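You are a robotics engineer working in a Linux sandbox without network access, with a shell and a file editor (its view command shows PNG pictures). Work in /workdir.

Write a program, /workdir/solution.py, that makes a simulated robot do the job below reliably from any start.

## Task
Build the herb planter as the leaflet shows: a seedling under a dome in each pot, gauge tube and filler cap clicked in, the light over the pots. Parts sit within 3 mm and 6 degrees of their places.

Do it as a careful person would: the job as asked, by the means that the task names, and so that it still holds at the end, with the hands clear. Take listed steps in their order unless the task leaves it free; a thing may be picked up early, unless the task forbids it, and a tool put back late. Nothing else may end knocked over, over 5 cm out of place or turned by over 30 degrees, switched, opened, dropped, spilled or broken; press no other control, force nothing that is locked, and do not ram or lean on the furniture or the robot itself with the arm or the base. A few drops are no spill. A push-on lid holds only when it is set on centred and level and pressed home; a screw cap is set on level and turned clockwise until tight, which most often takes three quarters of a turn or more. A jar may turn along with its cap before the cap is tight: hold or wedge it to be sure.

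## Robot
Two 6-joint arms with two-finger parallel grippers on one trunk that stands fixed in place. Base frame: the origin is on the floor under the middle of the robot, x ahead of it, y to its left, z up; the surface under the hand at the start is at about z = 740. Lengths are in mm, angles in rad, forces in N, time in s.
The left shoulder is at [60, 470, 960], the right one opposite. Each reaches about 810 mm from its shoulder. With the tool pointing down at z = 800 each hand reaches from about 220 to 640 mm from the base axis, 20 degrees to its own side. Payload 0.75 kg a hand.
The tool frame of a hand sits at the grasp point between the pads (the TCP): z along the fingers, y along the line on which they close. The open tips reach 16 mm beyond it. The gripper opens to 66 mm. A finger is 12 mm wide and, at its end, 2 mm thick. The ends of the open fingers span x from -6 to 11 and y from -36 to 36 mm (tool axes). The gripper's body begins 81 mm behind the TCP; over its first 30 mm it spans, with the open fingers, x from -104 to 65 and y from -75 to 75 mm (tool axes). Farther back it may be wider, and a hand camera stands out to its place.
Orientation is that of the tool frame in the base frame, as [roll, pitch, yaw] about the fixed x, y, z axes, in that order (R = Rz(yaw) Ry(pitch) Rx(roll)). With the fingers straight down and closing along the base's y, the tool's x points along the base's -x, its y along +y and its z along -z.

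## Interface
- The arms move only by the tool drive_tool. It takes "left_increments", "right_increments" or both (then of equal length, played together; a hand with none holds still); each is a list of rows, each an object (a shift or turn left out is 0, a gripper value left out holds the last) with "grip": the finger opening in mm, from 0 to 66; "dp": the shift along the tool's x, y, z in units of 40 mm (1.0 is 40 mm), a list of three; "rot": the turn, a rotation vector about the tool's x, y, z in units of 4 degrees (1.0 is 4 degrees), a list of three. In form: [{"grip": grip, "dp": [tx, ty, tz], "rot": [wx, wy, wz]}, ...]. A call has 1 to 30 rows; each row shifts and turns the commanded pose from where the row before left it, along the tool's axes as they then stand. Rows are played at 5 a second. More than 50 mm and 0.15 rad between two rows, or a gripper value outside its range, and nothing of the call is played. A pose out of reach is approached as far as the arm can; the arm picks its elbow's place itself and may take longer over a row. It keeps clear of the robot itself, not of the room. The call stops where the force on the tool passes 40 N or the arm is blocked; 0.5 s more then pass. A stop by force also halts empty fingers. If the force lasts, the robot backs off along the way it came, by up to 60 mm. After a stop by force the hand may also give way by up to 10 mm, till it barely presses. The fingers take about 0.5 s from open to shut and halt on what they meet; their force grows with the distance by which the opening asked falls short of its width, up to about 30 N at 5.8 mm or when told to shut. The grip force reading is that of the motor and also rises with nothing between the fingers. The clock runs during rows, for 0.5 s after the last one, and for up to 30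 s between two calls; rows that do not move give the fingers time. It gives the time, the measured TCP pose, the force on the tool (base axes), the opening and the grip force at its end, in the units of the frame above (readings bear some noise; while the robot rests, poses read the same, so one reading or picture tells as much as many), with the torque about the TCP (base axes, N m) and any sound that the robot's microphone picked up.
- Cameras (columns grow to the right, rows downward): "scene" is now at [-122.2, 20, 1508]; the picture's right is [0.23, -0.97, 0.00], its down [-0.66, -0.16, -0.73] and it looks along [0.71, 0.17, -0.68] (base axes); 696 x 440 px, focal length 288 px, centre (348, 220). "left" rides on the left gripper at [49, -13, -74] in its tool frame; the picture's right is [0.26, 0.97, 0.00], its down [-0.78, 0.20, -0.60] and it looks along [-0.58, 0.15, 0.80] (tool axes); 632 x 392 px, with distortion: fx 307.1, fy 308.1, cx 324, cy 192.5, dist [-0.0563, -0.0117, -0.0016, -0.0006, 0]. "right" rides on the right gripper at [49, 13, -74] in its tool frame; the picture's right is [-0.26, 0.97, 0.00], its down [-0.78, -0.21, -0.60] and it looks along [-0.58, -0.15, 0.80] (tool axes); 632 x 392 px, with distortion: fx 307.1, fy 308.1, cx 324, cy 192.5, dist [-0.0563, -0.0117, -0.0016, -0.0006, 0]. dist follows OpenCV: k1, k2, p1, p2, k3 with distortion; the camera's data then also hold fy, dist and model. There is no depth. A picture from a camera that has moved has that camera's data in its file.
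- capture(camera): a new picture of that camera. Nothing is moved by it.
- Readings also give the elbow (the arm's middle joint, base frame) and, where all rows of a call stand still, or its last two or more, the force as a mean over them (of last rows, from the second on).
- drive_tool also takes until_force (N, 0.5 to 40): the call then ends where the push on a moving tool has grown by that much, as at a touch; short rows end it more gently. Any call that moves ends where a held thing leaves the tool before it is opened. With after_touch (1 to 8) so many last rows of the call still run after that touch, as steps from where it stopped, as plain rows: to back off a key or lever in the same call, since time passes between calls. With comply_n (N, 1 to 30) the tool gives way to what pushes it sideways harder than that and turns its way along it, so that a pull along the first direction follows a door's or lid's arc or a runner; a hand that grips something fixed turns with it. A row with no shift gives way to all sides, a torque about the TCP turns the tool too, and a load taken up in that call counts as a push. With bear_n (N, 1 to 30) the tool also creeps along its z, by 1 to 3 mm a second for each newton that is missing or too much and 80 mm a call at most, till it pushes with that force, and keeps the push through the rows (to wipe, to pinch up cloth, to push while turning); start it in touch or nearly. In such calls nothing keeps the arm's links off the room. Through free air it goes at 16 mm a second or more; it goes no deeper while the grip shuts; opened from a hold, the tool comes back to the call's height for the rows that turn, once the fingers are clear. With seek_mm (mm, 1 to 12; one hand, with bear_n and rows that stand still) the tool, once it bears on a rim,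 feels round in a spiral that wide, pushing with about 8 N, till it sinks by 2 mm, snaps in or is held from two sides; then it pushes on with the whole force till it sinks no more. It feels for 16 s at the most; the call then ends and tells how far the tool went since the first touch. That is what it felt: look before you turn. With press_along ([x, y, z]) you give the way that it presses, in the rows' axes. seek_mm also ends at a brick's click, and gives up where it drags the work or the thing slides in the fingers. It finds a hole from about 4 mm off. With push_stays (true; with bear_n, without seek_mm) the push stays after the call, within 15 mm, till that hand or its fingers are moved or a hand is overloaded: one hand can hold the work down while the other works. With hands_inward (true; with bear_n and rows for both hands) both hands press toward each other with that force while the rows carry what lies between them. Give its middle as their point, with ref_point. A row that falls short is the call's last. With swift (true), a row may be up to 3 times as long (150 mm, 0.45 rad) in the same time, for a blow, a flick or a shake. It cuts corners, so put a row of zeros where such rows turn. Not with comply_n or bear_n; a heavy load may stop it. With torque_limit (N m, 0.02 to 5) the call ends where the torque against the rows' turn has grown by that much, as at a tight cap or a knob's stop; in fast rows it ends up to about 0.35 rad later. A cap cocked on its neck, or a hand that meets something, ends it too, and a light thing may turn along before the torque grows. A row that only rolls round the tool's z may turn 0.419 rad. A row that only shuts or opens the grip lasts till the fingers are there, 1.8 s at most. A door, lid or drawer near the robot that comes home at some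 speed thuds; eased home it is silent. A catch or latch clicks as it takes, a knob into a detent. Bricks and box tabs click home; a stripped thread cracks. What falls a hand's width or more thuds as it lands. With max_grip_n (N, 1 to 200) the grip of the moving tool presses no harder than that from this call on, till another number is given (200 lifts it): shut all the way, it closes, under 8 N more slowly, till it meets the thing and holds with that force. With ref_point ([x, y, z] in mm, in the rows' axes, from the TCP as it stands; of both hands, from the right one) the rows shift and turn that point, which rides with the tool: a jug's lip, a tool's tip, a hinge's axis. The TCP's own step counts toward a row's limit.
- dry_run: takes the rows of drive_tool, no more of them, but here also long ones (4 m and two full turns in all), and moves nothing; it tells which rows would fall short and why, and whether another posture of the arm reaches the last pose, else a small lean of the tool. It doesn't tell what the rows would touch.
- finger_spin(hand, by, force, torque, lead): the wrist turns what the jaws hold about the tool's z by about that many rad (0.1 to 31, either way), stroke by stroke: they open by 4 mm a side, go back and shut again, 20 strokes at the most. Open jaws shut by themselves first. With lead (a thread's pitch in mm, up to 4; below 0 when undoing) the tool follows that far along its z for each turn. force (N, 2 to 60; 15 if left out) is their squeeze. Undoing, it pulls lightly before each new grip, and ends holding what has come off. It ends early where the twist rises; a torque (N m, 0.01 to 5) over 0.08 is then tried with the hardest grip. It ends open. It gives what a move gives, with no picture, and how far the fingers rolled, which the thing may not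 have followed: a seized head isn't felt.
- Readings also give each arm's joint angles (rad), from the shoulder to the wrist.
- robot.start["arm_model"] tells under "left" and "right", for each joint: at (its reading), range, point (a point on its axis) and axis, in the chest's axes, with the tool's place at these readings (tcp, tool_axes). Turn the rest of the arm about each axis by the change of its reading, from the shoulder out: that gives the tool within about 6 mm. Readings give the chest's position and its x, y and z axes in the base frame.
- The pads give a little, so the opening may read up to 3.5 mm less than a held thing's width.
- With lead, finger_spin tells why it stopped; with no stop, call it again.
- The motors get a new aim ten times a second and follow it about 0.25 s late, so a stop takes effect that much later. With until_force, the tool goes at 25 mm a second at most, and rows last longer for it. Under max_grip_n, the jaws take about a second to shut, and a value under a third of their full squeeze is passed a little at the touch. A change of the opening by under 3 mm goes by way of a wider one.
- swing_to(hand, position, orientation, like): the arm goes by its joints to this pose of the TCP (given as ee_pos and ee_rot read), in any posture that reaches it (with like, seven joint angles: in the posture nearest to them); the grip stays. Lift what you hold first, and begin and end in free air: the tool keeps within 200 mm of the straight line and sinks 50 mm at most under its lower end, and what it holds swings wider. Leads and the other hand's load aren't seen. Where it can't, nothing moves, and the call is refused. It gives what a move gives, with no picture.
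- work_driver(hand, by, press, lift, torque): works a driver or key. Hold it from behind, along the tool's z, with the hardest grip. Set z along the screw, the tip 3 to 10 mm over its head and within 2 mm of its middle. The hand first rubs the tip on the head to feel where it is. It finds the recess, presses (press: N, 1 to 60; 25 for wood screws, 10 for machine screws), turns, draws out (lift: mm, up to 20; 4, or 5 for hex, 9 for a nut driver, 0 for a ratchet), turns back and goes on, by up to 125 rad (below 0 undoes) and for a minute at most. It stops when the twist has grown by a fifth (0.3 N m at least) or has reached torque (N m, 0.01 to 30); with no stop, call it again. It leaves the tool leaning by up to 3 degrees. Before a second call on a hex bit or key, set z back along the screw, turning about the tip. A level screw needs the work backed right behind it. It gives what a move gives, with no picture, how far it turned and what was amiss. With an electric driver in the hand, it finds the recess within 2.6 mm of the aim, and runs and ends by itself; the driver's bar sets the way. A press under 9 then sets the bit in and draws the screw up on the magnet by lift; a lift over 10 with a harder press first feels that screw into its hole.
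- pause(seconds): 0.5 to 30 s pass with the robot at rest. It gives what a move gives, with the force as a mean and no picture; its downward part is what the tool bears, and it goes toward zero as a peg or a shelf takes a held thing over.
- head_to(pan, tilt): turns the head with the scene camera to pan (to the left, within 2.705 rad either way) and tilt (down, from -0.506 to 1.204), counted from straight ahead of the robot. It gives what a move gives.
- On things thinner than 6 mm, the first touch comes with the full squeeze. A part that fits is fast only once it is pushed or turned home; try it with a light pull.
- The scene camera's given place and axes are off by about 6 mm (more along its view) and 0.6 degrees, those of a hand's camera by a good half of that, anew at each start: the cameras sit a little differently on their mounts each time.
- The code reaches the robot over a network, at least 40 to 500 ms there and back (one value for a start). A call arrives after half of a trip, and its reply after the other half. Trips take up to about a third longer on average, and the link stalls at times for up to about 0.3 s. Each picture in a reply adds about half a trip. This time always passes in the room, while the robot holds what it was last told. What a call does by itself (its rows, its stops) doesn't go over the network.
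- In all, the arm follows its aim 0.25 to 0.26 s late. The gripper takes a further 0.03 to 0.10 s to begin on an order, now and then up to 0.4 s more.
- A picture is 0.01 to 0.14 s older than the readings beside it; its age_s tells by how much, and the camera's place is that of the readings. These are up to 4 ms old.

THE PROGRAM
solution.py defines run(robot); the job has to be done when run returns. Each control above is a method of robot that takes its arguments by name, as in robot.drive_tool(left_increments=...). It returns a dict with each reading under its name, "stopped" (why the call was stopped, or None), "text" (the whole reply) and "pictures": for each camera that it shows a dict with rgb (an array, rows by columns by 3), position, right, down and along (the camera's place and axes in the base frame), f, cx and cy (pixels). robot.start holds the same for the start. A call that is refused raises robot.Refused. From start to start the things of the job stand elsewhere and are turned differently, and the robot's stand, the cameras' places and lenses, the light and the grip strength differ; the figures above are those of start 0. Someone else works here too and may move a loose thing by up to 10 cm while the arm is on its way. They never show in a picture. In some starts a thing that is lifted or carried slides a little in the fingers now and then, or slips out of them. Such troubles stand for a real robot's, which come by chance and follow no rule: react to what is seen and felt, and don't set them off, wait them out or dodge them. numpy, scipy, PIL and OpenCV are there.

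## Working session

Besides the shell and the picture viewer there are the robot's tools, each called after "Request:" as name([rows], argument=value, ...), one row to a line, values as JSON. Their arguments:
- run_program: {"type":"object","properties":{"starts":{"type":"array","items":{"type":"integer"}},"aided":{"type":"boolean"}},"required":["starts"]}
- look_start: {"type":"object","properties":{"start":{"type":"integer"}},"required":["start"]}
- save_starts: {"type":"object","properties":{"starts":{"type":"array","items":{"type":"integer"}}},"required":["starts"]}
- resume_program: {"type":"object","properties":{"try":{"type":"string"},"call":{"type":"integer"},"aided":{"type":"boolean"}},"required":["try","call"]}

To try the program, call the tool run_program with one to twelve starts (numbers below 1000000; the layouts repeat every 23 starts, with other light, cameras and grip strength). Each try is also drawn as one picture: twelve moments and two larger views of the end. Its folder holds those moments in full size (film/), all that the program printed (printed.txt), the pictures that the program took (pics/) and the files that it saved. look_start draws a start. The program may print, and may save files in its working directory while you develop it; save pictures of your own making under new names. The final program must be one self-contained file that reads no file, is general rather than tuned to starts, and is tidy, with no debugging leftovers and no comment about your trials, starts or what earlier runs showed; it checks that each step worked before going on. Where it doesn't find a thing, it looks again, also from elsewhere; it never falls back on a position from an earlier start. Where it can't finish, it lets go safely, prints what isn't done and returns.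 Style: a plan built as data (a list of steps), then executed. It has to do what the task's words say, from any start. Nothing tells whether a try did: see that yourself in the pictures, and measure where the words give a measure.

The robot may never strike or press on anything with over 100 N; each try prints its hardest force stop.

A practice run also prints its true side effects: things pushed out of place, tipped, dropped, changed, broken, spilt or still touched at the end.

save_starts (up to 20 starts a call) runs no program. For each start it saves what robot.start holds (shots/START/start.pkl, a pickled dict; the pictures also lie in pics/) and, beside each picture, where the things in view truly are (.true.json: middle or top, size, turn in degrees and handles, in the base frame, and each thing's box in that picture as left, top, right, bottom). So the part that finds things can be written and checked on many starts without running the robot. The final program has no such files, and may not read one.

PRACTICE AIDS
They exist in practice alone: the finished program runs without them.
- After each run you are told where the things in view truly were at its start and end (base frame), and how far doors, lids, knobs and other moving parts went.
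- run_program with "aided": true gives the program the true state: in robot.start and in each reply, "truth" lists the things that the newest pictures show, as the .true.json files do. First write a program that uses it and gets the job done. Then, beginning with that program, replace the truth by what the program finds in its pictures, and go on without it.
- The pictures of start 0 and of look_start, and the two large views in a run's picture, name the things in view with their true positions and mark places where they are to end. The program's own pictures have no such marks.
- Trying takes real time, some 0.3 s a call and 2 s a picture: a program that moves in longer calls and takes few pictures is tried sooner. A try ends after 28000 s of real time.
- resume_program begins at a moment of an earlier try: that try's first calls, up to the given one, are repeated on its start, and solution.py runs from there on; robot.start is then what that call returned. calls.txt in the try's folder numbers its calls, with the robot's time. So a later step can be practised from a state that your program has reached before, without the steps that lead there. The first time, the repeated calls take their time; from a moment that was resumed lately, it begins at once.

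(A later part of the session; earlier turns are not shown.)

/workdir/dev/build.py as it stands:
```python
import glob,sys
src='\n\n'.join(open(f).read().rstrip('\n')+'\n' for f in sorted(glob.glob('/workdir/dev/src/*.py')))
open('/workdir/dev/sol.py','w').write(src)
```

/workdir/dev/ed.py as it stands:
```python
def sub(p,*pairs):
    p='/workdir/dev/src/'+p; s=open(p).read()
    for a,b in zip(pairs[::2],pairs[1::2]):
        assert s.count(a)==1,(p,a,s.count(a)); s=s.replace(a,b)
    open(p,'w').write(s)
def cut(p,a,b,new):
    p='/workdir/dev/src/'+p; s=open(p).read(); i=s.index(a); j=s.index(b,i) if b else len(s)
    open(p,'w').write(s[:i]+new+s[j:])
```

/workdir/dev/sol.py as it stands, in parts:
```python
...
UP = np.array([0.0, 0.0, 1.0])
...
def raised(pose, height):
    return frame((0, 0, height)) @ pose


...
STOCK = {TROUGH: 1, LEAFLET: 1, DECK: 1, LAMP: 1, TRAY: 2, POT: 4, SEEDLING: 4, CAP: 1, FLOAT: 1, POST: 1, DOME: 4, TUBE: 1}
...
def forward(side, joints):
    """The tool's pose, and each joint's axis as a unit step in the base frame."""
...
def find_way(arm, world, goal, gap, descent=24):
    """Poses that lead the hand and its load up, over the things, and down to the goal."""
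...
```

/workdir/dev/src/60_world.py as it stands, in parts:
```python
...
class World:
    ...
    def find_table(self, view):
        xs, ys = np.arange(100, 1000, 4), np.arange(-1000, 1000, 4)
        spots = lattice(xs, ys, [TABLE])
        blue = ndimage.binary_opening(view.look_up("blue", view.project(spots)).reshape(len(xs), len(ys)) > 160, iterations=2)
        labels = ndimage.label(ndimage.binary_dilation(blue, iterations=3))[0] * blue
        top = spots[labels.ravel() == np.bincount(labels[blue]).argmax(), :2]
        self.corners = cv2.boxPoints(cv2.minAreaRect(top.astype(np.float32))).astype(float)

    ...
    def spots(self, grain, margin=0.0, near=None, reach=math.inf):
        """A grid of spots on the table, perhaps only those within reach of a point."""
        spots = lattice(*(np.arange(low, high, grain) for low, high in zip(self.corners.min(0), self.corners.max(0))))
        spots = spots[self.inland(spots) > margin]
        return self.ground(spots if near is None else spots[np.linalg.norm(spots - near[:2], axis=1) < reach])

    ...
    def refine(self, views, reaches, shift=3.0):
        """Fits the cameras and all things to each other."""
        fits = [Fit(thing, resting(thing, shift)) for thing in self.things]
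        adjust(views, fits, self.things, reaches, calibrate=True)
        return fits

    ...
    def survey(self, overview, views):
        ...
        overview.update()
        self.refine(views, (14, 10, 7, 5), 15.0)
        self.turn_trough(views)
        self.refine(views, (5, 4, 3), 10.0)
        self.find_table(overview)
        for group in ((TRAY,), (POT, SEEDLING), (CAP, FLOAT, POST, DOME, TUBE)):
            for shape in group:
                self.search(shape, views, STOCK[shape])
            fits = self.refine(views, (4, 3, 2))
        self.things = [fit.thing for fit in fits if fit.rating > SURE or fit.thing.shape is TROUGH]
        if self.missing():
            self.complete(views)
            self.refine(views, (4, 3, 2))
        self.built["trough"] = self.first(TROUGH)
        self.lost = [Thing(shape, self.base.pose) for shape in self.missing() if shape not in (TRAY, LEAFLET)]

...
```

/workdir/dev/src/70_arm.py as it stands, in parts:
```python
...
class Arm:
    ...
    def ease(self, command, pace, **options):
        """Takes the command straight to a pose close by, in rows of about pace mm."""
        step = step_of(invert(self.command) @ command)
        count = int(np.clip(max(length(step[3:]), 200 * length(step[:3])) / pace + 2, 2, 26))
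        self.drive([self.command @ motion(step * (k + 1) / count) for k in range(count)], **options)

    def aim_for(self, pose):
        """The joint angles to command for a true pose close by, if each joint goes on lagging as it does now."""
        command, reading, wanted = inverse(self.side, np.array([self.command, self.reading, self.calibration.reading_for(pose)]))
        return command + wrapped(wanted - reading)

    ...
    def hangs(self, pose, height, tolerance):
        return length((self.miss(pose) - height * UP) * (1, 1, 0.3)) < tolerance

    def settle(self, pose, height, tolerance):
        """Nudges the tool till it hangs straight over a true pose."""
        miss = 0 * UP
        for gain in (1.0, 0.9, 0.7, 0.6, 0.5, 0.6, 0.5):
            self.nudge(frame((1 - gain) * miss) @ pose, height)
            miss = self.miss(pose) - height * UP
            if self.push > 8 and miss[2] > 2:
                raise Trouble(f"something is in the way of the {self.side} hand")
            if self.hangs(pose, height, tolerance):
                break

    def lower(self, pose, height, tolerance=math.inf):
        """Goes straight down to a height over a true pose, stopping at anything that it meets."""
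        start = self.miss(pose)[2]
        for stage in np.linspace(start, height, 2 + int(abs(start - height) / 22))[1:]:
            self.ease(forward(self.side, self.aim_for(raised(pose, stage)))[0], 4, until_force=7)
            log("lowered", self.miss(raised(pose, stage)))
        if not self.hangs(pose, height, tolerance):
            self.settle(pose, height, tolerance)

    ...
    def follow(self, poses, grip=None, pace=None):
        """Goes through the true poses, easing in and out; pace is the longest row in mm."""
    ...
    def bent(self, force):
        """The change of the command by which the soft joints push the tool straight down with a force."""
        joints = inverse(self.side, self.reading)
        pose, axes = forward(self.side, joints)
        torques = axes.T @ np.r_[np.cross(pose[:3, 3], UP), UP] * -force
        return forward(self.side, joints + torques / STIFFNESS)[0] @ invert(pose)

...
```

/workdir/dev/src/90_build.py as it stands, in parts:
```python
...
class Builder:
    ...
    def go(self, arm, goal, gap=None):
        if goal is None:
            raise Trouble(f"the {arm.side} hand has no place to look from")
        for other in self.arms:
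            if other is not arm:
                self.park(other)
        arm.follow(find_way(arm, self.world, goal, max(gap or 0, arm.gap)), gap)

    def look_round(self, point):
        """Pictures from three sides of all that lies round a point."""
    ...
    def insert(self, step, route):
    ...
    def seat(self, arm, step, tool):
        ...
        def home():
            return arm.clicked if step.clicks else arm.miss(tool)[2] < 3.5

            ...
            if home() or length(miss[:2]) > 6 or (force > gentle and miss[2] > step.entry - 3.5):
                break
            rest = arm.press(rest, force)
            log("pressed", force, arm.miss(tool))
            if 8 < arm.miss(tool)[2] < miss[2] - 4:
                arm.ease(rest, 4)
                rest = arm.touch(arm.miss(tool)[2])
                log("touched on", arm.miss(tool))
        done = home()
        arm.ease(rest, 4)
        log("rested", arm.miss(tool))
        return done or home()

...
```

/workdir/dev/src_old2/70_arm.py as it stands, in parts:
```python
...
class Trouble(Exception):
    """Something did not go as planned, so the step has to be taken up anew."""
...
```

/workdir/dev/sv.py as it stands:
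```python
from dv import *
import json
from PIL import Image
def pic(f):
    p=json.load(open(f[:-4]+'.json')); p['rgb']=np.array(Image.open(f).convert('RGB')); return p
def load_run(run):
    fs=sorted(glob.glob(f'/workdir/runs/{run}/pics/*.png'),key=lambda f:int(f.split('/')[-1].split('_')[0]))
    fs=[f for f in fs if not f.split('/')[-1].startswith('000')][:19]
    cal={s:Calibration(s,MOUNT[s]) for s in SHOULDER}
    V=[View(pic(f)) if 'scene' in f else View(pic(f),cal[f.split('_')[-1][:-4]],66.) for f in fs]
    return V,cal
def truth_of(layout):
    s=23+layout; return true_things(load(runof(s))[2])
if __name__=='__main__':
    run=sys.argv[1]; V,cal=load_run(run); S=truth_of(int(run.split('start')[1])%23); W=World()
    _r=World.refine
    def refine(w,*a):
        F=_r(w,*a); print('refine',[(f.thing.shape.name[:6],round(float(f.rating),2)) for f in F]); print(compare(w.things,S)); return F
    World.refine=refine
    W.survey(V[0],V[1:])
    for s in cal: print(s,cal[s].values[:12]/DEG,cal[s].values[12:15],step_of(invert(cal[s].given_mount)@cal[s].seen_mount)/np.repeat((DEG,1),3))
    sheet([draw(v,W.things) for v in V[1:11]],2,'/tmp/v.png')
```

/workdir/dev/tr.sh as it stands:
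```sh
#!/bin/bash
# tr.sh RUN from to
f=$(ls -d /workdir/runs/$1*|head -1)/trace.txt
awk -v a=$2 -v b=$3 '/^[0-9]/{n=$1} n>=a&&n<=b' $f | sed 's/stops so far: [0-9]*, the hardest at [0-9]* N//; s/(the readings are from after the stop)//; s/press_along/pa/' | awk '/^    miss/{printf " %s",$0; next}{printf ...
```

View /tmp/v.png

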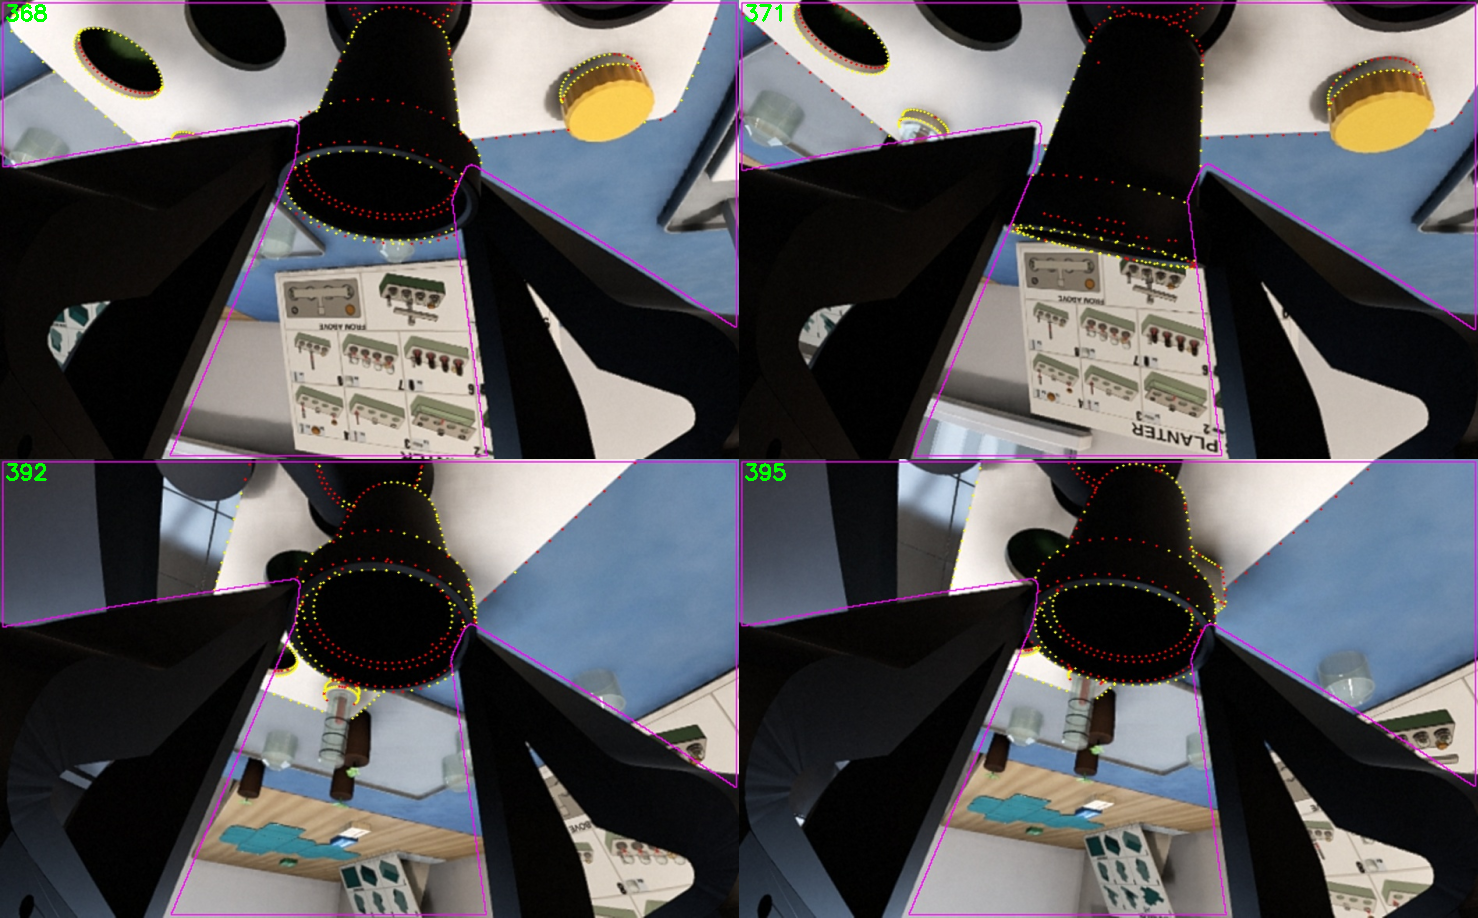

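```bash
cd /workdir/dev; ./tr.sh 031_start5 226 322 230 | grep -v "capture"
```

```text
 refit deck step [0. 0. 0.2] [-0.3 0.6 0. ] doubt [0.1 0.1 0.1] [0.2 0.1 0.2] rating 0.94 seen 202 vs truth [-3.5 -1.5 4. ]
 fit_seated pot step [-0.2 0.6 -0. ] [ 0. -0.7 0.4] doubt [0.5 0.6 2. ] [0.6 0.8 0.5] rating 1.36 seen 172 vs truth [-4. -1.5 0.9]
 verdict pot 1 rating 1.36 True
 CHECKPOINT pot 1 226
 route 0.3 pot True right tilt 0 q [-0.03, 0.44, 1.9, -0.0, 0.8, -0.05] [1.19, 0.83, 1.06, 0.0, 1.25, 0.69]
227 481s r 21 [ 447.5 -481.1 863.6] F [0.8 0.9 3. ] gap 57.4 0.0 
 refit pot step [ 0. 0. -0.] [-0.1 -0. 0. ] doubt [0.1 0.1 0. ] [0.2 0.2 0.5] rating 1.10 seen 235 vs truth [-3.7 -1.1 0.2]
229 483s r 6 [ 458. -482.4 823. ] F [-2.3 -0.1 1.8] gap 64.4 0.1 
230 485s r 7 [ 463. -481.8 823.6] F [ 2. -0.4 1.8] gap 64.4 0.0 miss [ 1.9 -0.2 1.4] [ 0.1 -0.5 -0.1]
 refit pot step [ 0. 0. -0.] [-0.6 0.1 0. ] doubt [0.1 0.1 0. ] [0.2 0.1 0.3] rating 0.92 seen 246 vs truth [-4.4 -1.1 0.2]
232 487s r 6 [ 460.7 -481.7 814.4] F [0.5 0.3 3.6] gap 64.4 0.0 miss [ 0.2 -0.2 -0.8] [ 0. -0.1 -0.1]
233 489s r 7 [ 460.3 -481.9 798.3] F [-0.9 -0.3 1.3] gap 64.4 0.0 miss [-0.3 -0.3 -0.4] [-0.1 0.1 0. ]
234 491s r 3 [ 460.1 -481.9 798.1] F [ 0. -0.3 3.5] gap 49.0 33.4 
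235 493s r 9 [ 458.5 -480.7 823.1] F [ 2.1 -0.2 -4.8] gap 49.0 33.0 
236 500s r 29 [262.2 38.7 877. ] F [0.1 2. 1.6] gap 49.0 32.7 
 load pot step [ 0. 0.2 -0. ] [-0. -0.1 -0.7] doubt [0.5 0.3 1. ] [0.2 0.1 0.3] rating 0.64 seen 230 vs truth [-4.1 -0.6 0.5]
 refit deck step [ 0. 0. -0.1] [-0. 0.3 0. ] doubt [0.1 0.1 0.1] [0.1 0.1 0.2] rating 1.04 seen 297 vs truth [-3.5 -1.2 4. ]
238 503s r 6 [262.9 39.7 871.5] F [0.9 0.8 2. ] gap 48.7 33.6 
239 505s r 7 [265.9 39.6 866.7] F [-0.4 -1. 1.1] gap 48.7 33.0 miss [ 2. -1.8 -4.4] [-0.1 -0.1 -0.3]
 load pot step [-0.2 0. -0. ] [-0. -0.1 -0.7] doubt [0.5 0.3 1. ] [0.1 0.1 0.3] rating 0.63 seen 231 vs truth [-4.4 -0.9 1. ]
 refit deck step [0. 0. 0.] [0. 0. 0.] doubt [0.1 0.1 0.1] [0.1 0.1 0.2] rating 1.05 seen 272 vs truth [-3.5 -1.2 4. ]
241 508s r 7 [263.9 41.1 869.5] F [-0.5 -3.8 2.2] gap 48.7 33.1 miss [ 0.2 -0.3 4.4] [ 0. -0.2 0.3]
242 510s r 8 [269.1 45.7 858.2] F [-1.4 -7. 23.1] gap 48.7 32.6 miss [ 5.8 6.7 23.9] [ 2.3 -0.9 -0.1]
243 512s r 6 [255.9 38.1 819.6] F [ -4.1 -10.6 11.9] gap 44.4 30.4 miss [ -9.9 -5.5 -16.6] [-1.9 1. 0.3]
244 514s r 8 [257. 38.8 820. ] F [0.3 3.7 8.1] gap 44.4 31.1 miss [-5. -1.3 -9.8] [-0.6 0.4 0.3]
245 516s r 7 [261.5 40.6 827.6] F [-0.6 3.4 4.9] gap 44.4 30.1 miss [ 0.2 0.6 -0.9] [-0.1 0.1 -0.1]
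246 518s r 7 [269.5 39.6 834.7] F [0.8 2. 2.8] gap 44.4 30.3 miss [ 7.1 -0.6 3.7] [ 0.6 -0.5 -0.5]
247 520s r 7 [267.3 40.1 833.5] F [-1. -2.7 1.3] gap 44.4 30.6 miss [ 0.6 -0.6 -0.8] [ 0.1 0.2 -0.1]
248 522s r 7 [267.2 40.3 834.3] F [-0.6 -0.8 2.8] gap 44.4 30.4 miss [ 1.7 -0.6 0.5] [-0.2 -0.1 0.4]
249 524s r 6 [263.1 42.4 828.1] F [-2.6 -7.6 9. ] gap 44.4 29.8 miss [-1.3 1.5 6. ] [ 0.1 0. -0.3]
250 525s r 3 [263.4 42.3 822.8] F [-0.4 0. 2.4] gap 57.4 0.0 
251 528s r 9 [262.1 42.9 844.4] F [ 1.1 0.8 -4. ] gap 57.4 0.0 
252 528s r 0 {'position': [262.1, 42.9, 859.4], 'orientation': [3.14, -0.0, -2.62]} [260.8 39.4 847.6] F [-2.3 -4. -1. ] gap 57.4 0.0 
253 531s r 11 [268.7 40.9 877.7] F [1.1 2.4 1.9] gap 57.4 0.0 
 refit deck step [ 0. 0. -0.1] [1.9 2. 0. ] doubt [0.1 0.1 0.1] [0.1 0.1 0.2] rating 0.92 seen 281 vs truth [-3.6 -1.2 4. ]
 fit_seated pot step [ 1.6 1.2 -0. ] [ 0.7 0.4 -0.3] doubt [0.9 1.2 2. ] [1. 0.7 1.3] rating 0.39 seen 235 vs truth [ 3.9 1.2 -27.8]
 verdict pot 2 rating 0.39 False
255 538s r 24 [ 175.8 -561.4 1019.3] F [ 3.1 -0.5 0.7] gap 57.4 0.1 
256 544s l 26 [260.4 59.9 991.2] F [ 0.8 -1.9 2.9] gap 66.1 0.0 
258 548s l 13 [219.6 92.1 975.4] F [ 2.4 -6. 0.7] gap 66.1 0.0 
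260 551s l 13 [192.5 26.2 979.5] F [ 0.5 -1.2 3.4] gap 66.1 0.1 
 refit deck step [0. 0. 0.1] [ 0.3 -0.3 0. ] doubt [0.1 0.1 0.1] [0.1 0.1 0.2] rating 1.01 seen 821 vs truth [-3.3 -1.5 4. ]
 fit_seated pot step [0.4 1.5 0. ] [-2.9 -0.4 -3.7] doubt [1.1 1.1 4. ] [1. 1. 0.7] rating 0.43 seen 359 vs truth [ 0.7 0.7 -31.2]
 verdict pot 2 rating 0.43 False
 TROUBLE the pot 2 is not in its seat
262 559s l 24 [ 310.6 87. 1010.2] F [ 3.8 -6.6 1.6] gap 66.1 0.1 
264 563s l 16 [ 218.1 90.4 1009. ] F [ 3.8 -7.4 2.1] gap 66.1 0.0 
266 566s l 13 [ 190.8 25.7 1015.6] F [ 0.3 -2.9 3.2] gap 66.1 0.1 
 fit_seated pot step [-0.3 -0.1 -0. ] [ 0.5 1.2 -0.2] doubt [1.2 1. 2. ] [0.9 1. 0.6] rating 0.48 seen 341 vs truth [ 3.4 2.5 -27.7]
 verdict pot 2 rating 0.48 False
 fit_seated pot step [-1.8 -1.5 0. ] [-0.1 0.1 -4.2] doubt [0.9 0.9 2. ] [0.8 0.9 0.6] rating 0.57 seen 290 vs truth [ -0.3 -69.9 -31.7]
 verdict pot 3 rating 0.57 False
 fit_seated pot step [-1.5 -2.1 0. ] [ 0.5 0.6 -3.8] doubt [0.8 1. 2. ] [0.9 0.9 0.7] rating 0.61 seen 231 vs truth [-56.2 91.6 15.6]
 verdict pot 4 rating 0.61 False
 reviewed; lost ['pot'] missing ['pot'] not upright []
268 577s l 21 [ 173.5 563.3 1020.3] F [3.5 2.9 1. ] gap 66.1 0.1 
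269 582s r 21 [358.6 -51.7 943.6] F [0.8 0.3 2.5] gap 66.1 0.0 
271 584s r 6 [357.8 -53.4 937.9] F [2.4 3.2 2.2] gap 66.1 0.1 
273 587s r 13 [420.3 -71.7 942.5] F [0.9 0.1 2.3] gap 66.1 0.0 
 fit_seated pot step [3.1 0.2 0. ] [ 1.4 -0.6 -0.6] doubt [0.7 0.7 2. ] [0.6 0.9 0.8] rating 0.60 seen 292 vs truth [ 4.4 -0.8 -28.1]
 verdict pot 2 rating 0.60 True
 fit_seated pot step [-2.5 0.2 0. ] [0.4 1.6 0.3] doubt [1.7 2. 2. ] [1.7 1.5 2.2] rating 0.77 seen 17 vs truth [ 1.1 -68. -27.2]
 verdict pot 3 rating 0.77 True
 reviewed; lost [] missing [] not upright []
 route 0.4 pot True right tilt 0 q [0.83, 0.37, 2.0, -0.0, 0.77, 0.18] [1.19, 0.84, 1.04, 0.0, 1.26, 0.7]
275 593s r 16 [ 302.6 -201.4 867. ] F [ 0.8 -0.3 2.4] gap 66.1 0.2 
 refit pot step [ 0. 0. -0.] [-0. -0.1 0. ] doubt [0.1 0.1 0. ] [0.2 0.2 0.4] rating 1.18 seen 232 vs truth [-3.9 -1.2 0.5]
277 596s r 6 [ 312.8 -195.5 826.5] F [-0.9 -0.1 2.6] gap 66.1 0.1 
278 598s r 7 [ 315.7 -193.3 825.3] F [-2.6 -2. 0.2] gap 66.1 0.1 miss [ 0.6 -0.7 0. ] [ 0. -0. -0.2]
 refit pot step [ 0. 0. -0.] [0. 0.1 0. ] doubt [0.1 0.1 0. ] [0.2 0.2 0.3] rating 0.78 seen 248 vs truth [-3.9 -1.1 0.5]
280 600s r 6 [ 316.4 -191.5 819.4] F [-0.2 -0.5 2.2] gap 66.1 0.1 miss [1.3 1.1 1.1] [ 0.2 -0.3 -0.2]
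281 602s r 7 [ 315.9 -191.9 802.7] F [0.6 0.5 3.2] gap 66.1 0.1 miss [0.6 0.9 0.9] [ 0.1 -0.1 0.2]
282 603s r 3 [ 315.4 -192.5 802.1] F [-1.3 -2.3 4.2] gap 49.0 32.8 
283 605s r 9 [ 313.8 -192.4 826.2] F [ 1.4 1.2 -5. ] gap 49.0 33.1 
284 610s r 19 [268. 41.2 884.8] F [0.4 1.5 7.1] gap 48.4 31.8 
 load pot step [-0.1 1.2 0. ] [1.6 0. 0.5] doubt [1.1 2.1 1. ] [0.5 0.3 0.8] rating 0.16 seen 224 vs truth [ 10.3 6.2 -12.6]
 refit deck step [ 0. 0. -0.] [-0.2 0.5 0. ] doubt [0.1 0.1 0.1] [0.1 0.2 0.2] rating 0.92 seen 205 vs truth [-3.5 -1. 4. ]
286 614s r 6 [271.1 42.8 879.9] F [0.5 0.4 6.5] gap 48.4 31.4 
287 616s r 7 [267.5 44.6 871.4] F [0.6 0.4 5.8] gap 48.4 31.1 miss [-0.5 0. -1.9] [ 0. -0.1 0.2]
 load pot step [-0.1 -2.8 0. ] [-1.3 0.1 -1.3] doubt [1.1 1.7 1. ] [0.6 0.3 0.8] rating 0.18 seen 220 vs truth [ 16.7 10.2 -17.4]
 refit deck step [0. 0. 0.] [-0.1 -0.1 0. ] doubt [0.1 0.1 0.1] [0.1 0.2 0.2] rating 0.76 seen 192 vs truth [-3.6 -1.1 4. ]
289 619s r 9 [264.3 42.2 864.1] F [-1.2 -5.2 4.5] gap 48.4 30.7 miss [-1.4 -1.1 -1.3] [-0.2 0.2 0.1]
290 621s r 7 [264.6 43.2 864.4] F [-2.5 -8.3 1.9] gap 48.4 31.3 miss [-0.5 0.1 -0.8] [-0.2 -0.2 0.4]
291 623s r 8 [275.7 42. 837.7] F [ 2.4 -0.6 4.2] gap 48.4 31.0 miss [10.4 -0.1 3.2] [ 0.7 -0.5 -1.4]
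292 625s r 7 [273.1 38.6 832.5] F [ 3.8 -2.6 3.8] gap 48.4 30.8 miss [ 6.2 -4.7 -2.2] [-0.6 0.1 0.1]
293 627s r 7 [269.7 39.1 832.3] F [ 2.6 -3.9 3.6] gap 48.4 31.4 miss [ 1.8 -2.5 -1.6] [-0.2 -0.1 -0.1]
294 629s r 7 [265.3 43.1 833.6] F [ 2.3 -5.2 1.6] gap 48.4 31.0 miss [-1.9 2.2 0. ] [ 0.3 -0.1 0.1]
295 631s r 6 [264.9 43.9 827. ] F [ 2.2 -8.8 8.2] gap 48.4 30.9 miss [-0.9 1.3 4.6] [ 0.1 -0. -0.3]
296 632s r 3 [256.5 45. 820.5] F [1.6 1.4 2.5] gap 57.7 1.2 
297 634s r 9 [247.4 48.4 844.1] F [ 0.7 2.4 -4.1] gap 57.4 0.0 
298 635s r 0 {'position': [247.4, 48.4, 859.1], 'orientation': [3.13, -0.07, -2.6]} [245.8 44.7 847.8] F [-3.1 -7.7 -0.7] gap 57.4 0.2 
299 638s r 11 [269.5 41.3 866.1] F [ 5.7 9.1 -0.2] gap 57.4 0.0 
 refit deck step [ 0. 0. -0.2] [-1.1 1.2 0. ] doubt [0.1 0.1 0.1] [0.2 0.1 0.2] rating 0.97 seen 199 vs truth [-3.8 -0.9 4. ]
 fit_seated pot step [ 0.4 -0.3 -0. ] [ 0.2 -0.5 0.4] doubt [1.3 1.7 2. ] [1.4 1.2 1.1] rating 0.31 seen 245 vs truth [ 8.6 -2.8 -43.1]
 verdict pot 2 rating 0.31 False
301 645s r 24 [ 175. -560.2 1016.8] F [ 2.8 -0.6 0.6] gap 57.4 0.0 
302 651s l 26 [260.2 61.4 991.3] F [ 1.1 -1.7 2.8] gap 66.1 0.0 
304 655s l 16 [202.8 75.9 974. ] F [ 2.1 -5.7 0.7] gap 66.1 0.1 
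306 658s l 11 [191.9 26.1 980.3] F [ 0.4 -2. 2.6] gap 66.1 0.0 
 refit deck step [0. 0. 0.1] [ 0.4 -0.2 0. ] doubt [0.1 0.1 0.1] [0.1 0.1 0.2] rating 0.97 seen 640 vs truth [-3.4 -1.1 4. ]
 fit_seated pot step [-1.9 -3.8 -0. ] [ 4. -2.2 6.7] doubt [1. 0.9 4. ] [0.8 0.8 0.5] rating 0.59 seen 455 vs truth [ 11.1 -3.6 -35.9]
 verdict pot 2 rating 0.59 False
 TROUBLE the pot 2 is not in its seat
308 667s l 21 [ 294.3 101.1 1011. ] F [ 4.3 -5.8 1.9] gap 66.1 0.2 
310 670s l 13 [ 222.7 92.3 1010.5] F [ 3.1 -6.7 1.6] gap 66.1 0.0 
312 673s l 13 [ 194.3 25.8 1016.5] F [ 1.4 -2. 3.5] gap 66.1 0.0 
 fit_seated pot step [-0. 1.1 -0. ] [ 1.6 -1.3 3.4] doubt [0.9 1.2 2. ] [1. 0.8 0.6] rating 0.52 seen 395 vs truth [ 10.9 -4.6 -39.1]
 verdict pot 2 rating 0.52 False
 fit_seated pot step [-1.2 -1.8 0. ] [ 0.2 1. -3.5] doubt [0.9 1. 2. ] [0.9 0.9 0.7] rating 0.60 seen 256 vs truth [ 48.3 -127.8 -32. ]
 verdict pot 4 rating 0.60 False
 reviewed; lost ['pot'] missing ['pot'] not upright []
314 683s l 21 [ 173.2 564.5 1021.4] F [3. 1.3 2. ] gap 66.1 0.0 
315 688s r 22 [344.6 -32.7 940.8] F [-0.6 -1. 0.8] gap 66.1 0.1 
317 690s r 8 [356.3 -51. 935.1] F [3.1 4.7 0.8] gap 66.1 0.1 
319 694s r 13 [421.6 -70.6 943. ] F [ 1.4 -0.2 2.3] gap 66.1 0.0 
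 fit_seated pot step [0.9 0.2 0. ] [ 0.1 -2.4 -3.4] doubt [0.9 1. 2. ] [0.9 1.1 1.1] rating 0.60 seen 150 vs truth [ 12.1 -11.1 -36.9]
 verdict pot 2 rating 0.60 False
 fit_seated pot step [0.9 3.2 0. ] [ 1. -0.2 -1.4] doubt [1.1 1. 2. ] [1.5 0.9 1.4] rating 0.52 seen 127 vs truth [ 51.4 -129.8 -30. ]
 verdict pot 4 rating 0.52 False
 reviewed; lost ['pot'] missing ['pot'] not upright []
321 704s r 24 [ 174.5 -559.4 1018.6] F [ 3.5 -2. 1.6] gap 66.1 0.0 
322 709s l 22 [406.3 252.6 952.9] F [0.3 0. 3.1] gap 66.1 0.1 
```

```bash
cd /workdir/dev; for d in /workdir/runs/032_*; do if grep -q "pop" $d/trace.txt; then echo "== $d"; grep -B7 -A5 "pop" $d/trace.txt | sed 's/stops so far: [0-9]*, the hardest at [0-9]* N//' | tr -s ' ' | cut -c1-170 | head -16; fi; done; cat t51.py
```

```text
== /workdir/runs/032_start13
 pressed 8.0 [-0.8 0.6 1.8]
214 477s l 5 [373.7 162.8 828.2] F [ 5. -4.3 6.4] gap 32.5 24.4 
 pressed 10 [-0.9 1. 1.8]
215 479s l 7 [373.9 162.8 828. ] F [ 7.2 -7.5 9.5] gap 32.5 24.9 
 pressed 16 [-0.7 1.1 1.6]
216 481s l 7 [372.9 163.9 827. ] F [ 9. -8.4 18.6] gap 32.5 25.0 heard: snap
 pressed 22 [-1.8 2.3 0.6]
217 484s l 10 [373. 164.1 827. ] F [ 0.7 0. -0.1] gap 32.5 25.3 heard: pop
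 rested [-1.8 2.4 0.6]
218 485s l 3 [371.3 162.3 827.4] F [ 0.8 -0.1 0.9] gap 42.3 0.1 heard: snap
219 487s l 8 [372.8 160.3 851. ] F [-0.3 0.4 -5.7] gap 42.3 0.2 
220 488s l 0 {'position': [372.8, 160.3, 866.0], 'orientation': [3.14, 0.26, 2.11]} [367.3 165.1 850.5] F [-1.1 0.5 -4.8] gap 42.3 0.0 
221 490s l 9 [376.1 159.1 892. ] F [-0.3 0.4 1.4] gap 42.3 0.1 
== /workdir/runs/032_start5
 pressed 8.0 [-0.3 -1.7 2.6]
153 338s r 7 [326.5 113.8 827.3] F [2.2 1.5 9.7] gap 32.2 33.6 
 pressed 10 [-0.1 -1.7 2.4]
154 341s r 10 [326.6 113.8 826.4] F [ 2.4 4.8 14.1] gap 32.2 33.3 
 pressed 16 [-0. -1.8 1.5]
155 343s r 10 [326.7 113.5 825.9] F [ 6.3 12.4 20.4] gap 32.2 33.3 heard: snap
 pressed 22 [-0. -2. 1.]
156 347s r 16 [326.5 114.5 825.8] F [1.2 2.4 4. ] gap 32.5 33.2 heard: pop
 rested [-0.1 -0.9 0.9]
157 348s r 3 [324.1 116. 825.8] F [1.5 3.8 1.3] gap 42.3 0.1 heard: snap
158 350s r 8 [326.3 119.8 848.4] F [ 0.9 2.4 -3.9] gap 42.3 0.1 
159 351s r 0 {'position': [326.3, 119.8, 863.4], 'orientation': [3.14, 0.43, -2.07]} [324.4 115.1 847.6] F [-4.2 -7.2 -1.1] gap 42.3 0.1 
160 353s r 7 [308.2 85.5 867.7] F [2.9 6.8 0.8] gap 42.3 0.0 
== /workdir/runs/032_start6
 touched [-0.2 0.5 5. ]
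185 449s r 10 [373.2 116.5 831.7] F [-0.3 -1. 4.6] gap 32.3 22.6 
 pressed 8.0 [-0.7 -1.2 3. ]
186 451s r 7 [373. 116.3 831.6] F [2.8 3.1 7.2] gap 32.3 21.6 
 pressed 10 [-1. -1.4 2.9]
187 454s r 10 [372.7 115.9 831. ] F [ 2.2 3.8 11.9] gap 32.7 21.8 heard: snap
 pressed 16 [-1.3 -1.9 2.3]
188 458s r 13 [373. 116.6 832. ] F [-2.5 -4.6 0.5] gap 32.7 22.2 heard: pop
 rested [-0.9 -1.2 3.3]
189 459s r 3 [373.1 116.8 832.1] F [-5.9 -9.3 0.6] gap 42.6 0.2 
190 462s r 8 [374.1 119.8 854.4] F [ 0.7 0.6 -4. ] gap 42.6 0.0 
191 463s r 0 {'position': [372.88, 117.48, 868.99], 'orientation': [-3.11, 0.43, -2.04]} [371.9 115.7 850.6] F [ 4.9 9.1 -0.4] gap 42.6 0.1 
 TROUBLE the filler cap has popped out
192 465s r 10 [370. 111.6 892.9] F [ 4.1 8.5 -1.1] gap 42.6 0.2 
193 466s r 0 {'position': [368.64, 109.0, 907.24], 'orientation': [-3.11, 0.42, -2.04]} [368.1 107.6 891.3] F [ 2.1 5.3 -0.2] gap 42.6 0.0 
 route 0.1 filler cap True left tilt 0 q [0.85, 0.59, 1.5, -0.0, 1.05, -0.48] [0.84, 0.59, 1.5, -0.0, 1.05, 0.31]
from sv import *
runs=sorted(p.split('/')[-1] for p in glob.glob('/workdir/runs/03[12]_*'))
for run in runs[6:]:
    f=sorted(glob.glob(f'/workdir/runs/{run}/pics/*scene.png'))[1]; v=View(pic(f)); W=World(); W.find_table(v); print(run,W.corners.round().tolist())
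    if run=='032_start9':
        im=v.rgb[...,::-1].copy(); m=v.layer('blue'); cv2.polylines(im,[v.project(np.c_[W.corners,[TABLE]*4]).astype('i4')],True,(0,255,255))
        cv2.imwrite('/tmp/v.png',np.vstack([im,np.dstack([m]*3)]))
```

```bash
cd /workdir/dev; cp -r src src_old4; cat > /tmp/e.py <<'E'
import sys; sys.path.insert(0,'/workdir/dev')
from ed import *
sub('70_arm.py',
'''            miss = self.miss(pose) - height * UP
            if self.push > 8 and miss[2] > 2:
                raise Trouble(f"something is in the way of the {self.side} hand")
            if self.hangs(pose, height, tolerance):
''','''            self.heed(pose, height)
            miss = self.miss(pose) - height * UP
            if self.hangs(pose, height, tolerance):
''',
'''    def settle(self, pose, height, tolerance):
''','''    def heed(self, pose, height):
        if self.push > 8 and self.miss(pose)[2] > height + 2:
            raise Trouble(f"something is in the way of the {self.side} hand")

    def settle(self, pose, height, tolerance):
''',
'''int(abs(start - height) / 22))[1:]:
            self.ease(forward(self.side, self.aim_for(raised(pose, stage)))[0], 4, until_force=7)
''','''int(abs(start - height) / 15))[1:]:
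            self.ease(forward(self.side, self.aim_for(raised(pose, stage)))[0], 4)
            self.heed(pose, stage)
''')
sub('90_build.py',
'''        arm.follow(find_way(arm, self.world, goal, max(gap or 0, arm.gap)), gap)
''','''        arm.follow(find_way(arm, self.world, goal, max(gap or 0, arm.gap)), gap)
        arm.heed(goal, 0)
''',
'''        done = home()
        arm.ease(rest, 4)
''','''        done = home()
        arm.ease(arm.bent(9) @ rest if arm.clicked else rest, 4)
''')
sub('60_world.py',
'''        top = spots[labels.ravel() == np.bincount(labels[blue]).argmax(), :2]
''','''        sizes = np.bincount(labels[blue])
        top = spots[(sizes > 0.12 * sizes.sum())[labels.ravel()], :2]
''')
E
python /tmp/e.py; python build.py; python t51.py; grep -h "^[0-9]* [0-9]*s" /workdir/runs/032_*/trace.txt | awk '{for(i=1;i<=NF;i++) if($i=="F"){s=$0; sub(/.*F \[/,"",s); sub(/\].*/,"",s); n=split(s,a," "); if ($4>10 && $5!~/{/) print int(a[3]+100.5)-100}}' | sort -n | uniq -c | tr '\n' ';'
```

```text
032_start1 [[272.0, -536.0], [996.0, -536.0], [996.0, 672.0], [272.0, 672.0]]
032_start10 [[276.0, 580.0], [276.0, -620.0], [996.0, -620.0], [996.0, 580.0]]
032_start11 [[220.0, 680.0], [220.0, -516.0], [996.0, -516.0], [996.0, 680.0]]
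032_start12 [[220.0, 628.0], [220.0, -568.0], [996.0, -568.0], [996.0, 628.0]]
032_start13 [[268.0, 672.0], [268.0, -536.0], [996.0, -536.0], [996.0, 672.0]]
032_start3 [[272.0, -616.0], [996.0, -616.0], [996.0, 584.0], [272.0, 584.0]]
032_start4 [[252.0, -568.0], [996.0, -568.0], [996.0, 624.0], [252.0, 624.0]]
032_start5 [[224.0, -560.0], [996.0, -560.0], [996.0, 636.0], [224.0, 636.0]]
032_start6 [[256.0, -576.0], [996.0, -576.0], [996.0, 620.0], [256.0, 620.0]]
032_start7 [[228.0, -588.0], [996.0, -588.0], [996.0, 636.0], [228.0, 636.0]]
032_start8 [[268.0, -516.0], [996.0, -516.0], [996.0, 716.0], [268.0, 716.0]]
032_start9 [[268.0, -524.0], [996.0, -524.0], [996.0, 688.0], [268.0, 688.0]]
      1 -6;     13 -5;     59 -4;     73 -3;     29 -2;     29 -1;     48 0;    186 1;    347 2;    252 3;     40 4;      1 5;      3 6;      2 8;      1 9;      1 11;      1 15;      1 17;      1 20;
```

View /tmp/v.png

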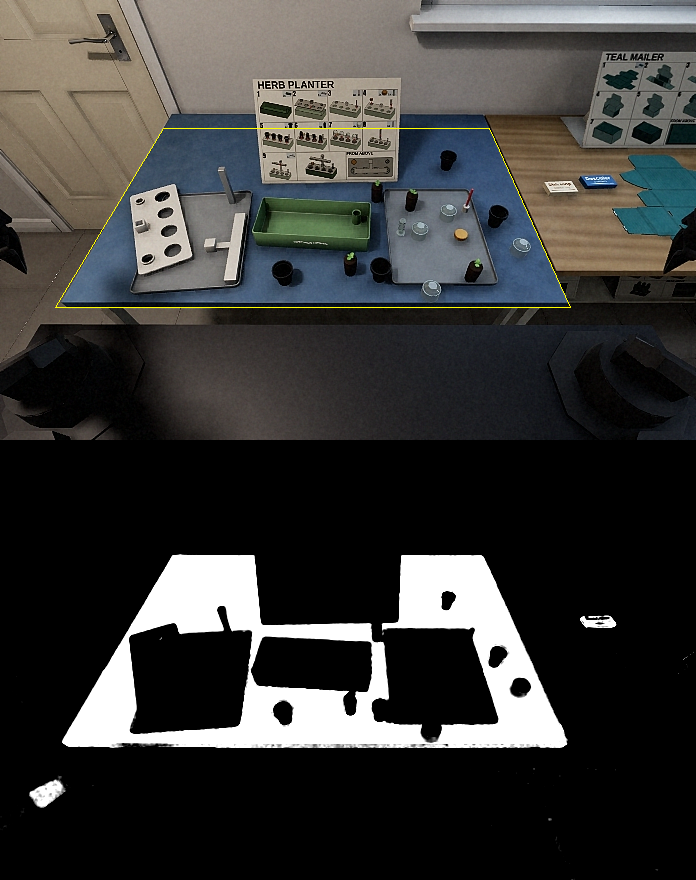

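```bash
cd /workdir/dev; cat > /tmp/e.py <<'E'
import sys; sys.path.insert(0,'/workdir/dev')
from ed import *
sub('60_world.py','0.12 * sizes.sum()','0.05 * sizes.sum()',
'''            self.refine(views, (4, 3, 2))
        self.built["trough"]''','''            self.refine(views, (4, 3, 2))
        if len(self.things) < sum(STOCK.values()) - 3:
            raise Trouble("several parts are not to be seen")
        self.built["trough"]''')
E
python /tmp/e.py; python build.py; python t51.py | head -20; cat ../solution.py; free -m
```

```text
032_start1 [[272.0, -536.0], [996.0, -536.0], [996.0, 672.0], [272.0, 672.0]]
032_start10 [[276.0, 580.0], [276.0, -620.0], [996.0, -620.0], [996.0, 580.0]]
032_start11 [[220.0, 680.0], [220.0, -516.0], [996.0, -516.0], [996.0, 680.0]]
032_start12 [[220.0, 628.0], [220.0, -568.0], [996.0, -568.0], [996.0, 628.0]]
032_start13 [[268.0, 672.0], [268.0, -536.0], [996.0, -536.0], [996.0, 672.0]]
032_start3 [[272.0, -616.0], [996.0, -616.0], [996.0, 584.0], [272.0, 584.0]]
032_start4 [[252.0, -568.0], [996.0, -568.0], [996.0, 624.0], [252.0, 624.0]]
032_start5 [[224.0, -560.0], [996.0, -560.0], [996.0, 636.0], [224.0, 636.0]]
032_start6 [[256.0, -576.0], [996.0, -576.0], [996.0, 620.0], [256.0, 620.0]]
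032_start7 [[228.0, -588.0], [996.0, -588.0], [996.0, 636.0], [228.0, 636.0]]
032_start8 [[268.0, -516.0], [996.0, -516.0], [996.0, 716.0], [268.0, 716.0]]
032_start9 [[268.0, -524.0], [996.0, -524.0], [996.0, 688.0], [268.0, 688.0]]
import sys; sys.path.insert(0,'/workdir/dev')
from harness import *
def run(robot):
    whole(robot)
               total        used        free      shared  buff/cache   available
Mem:            3984         422        3435          13         371        3562
Swap:              0           0           0
```

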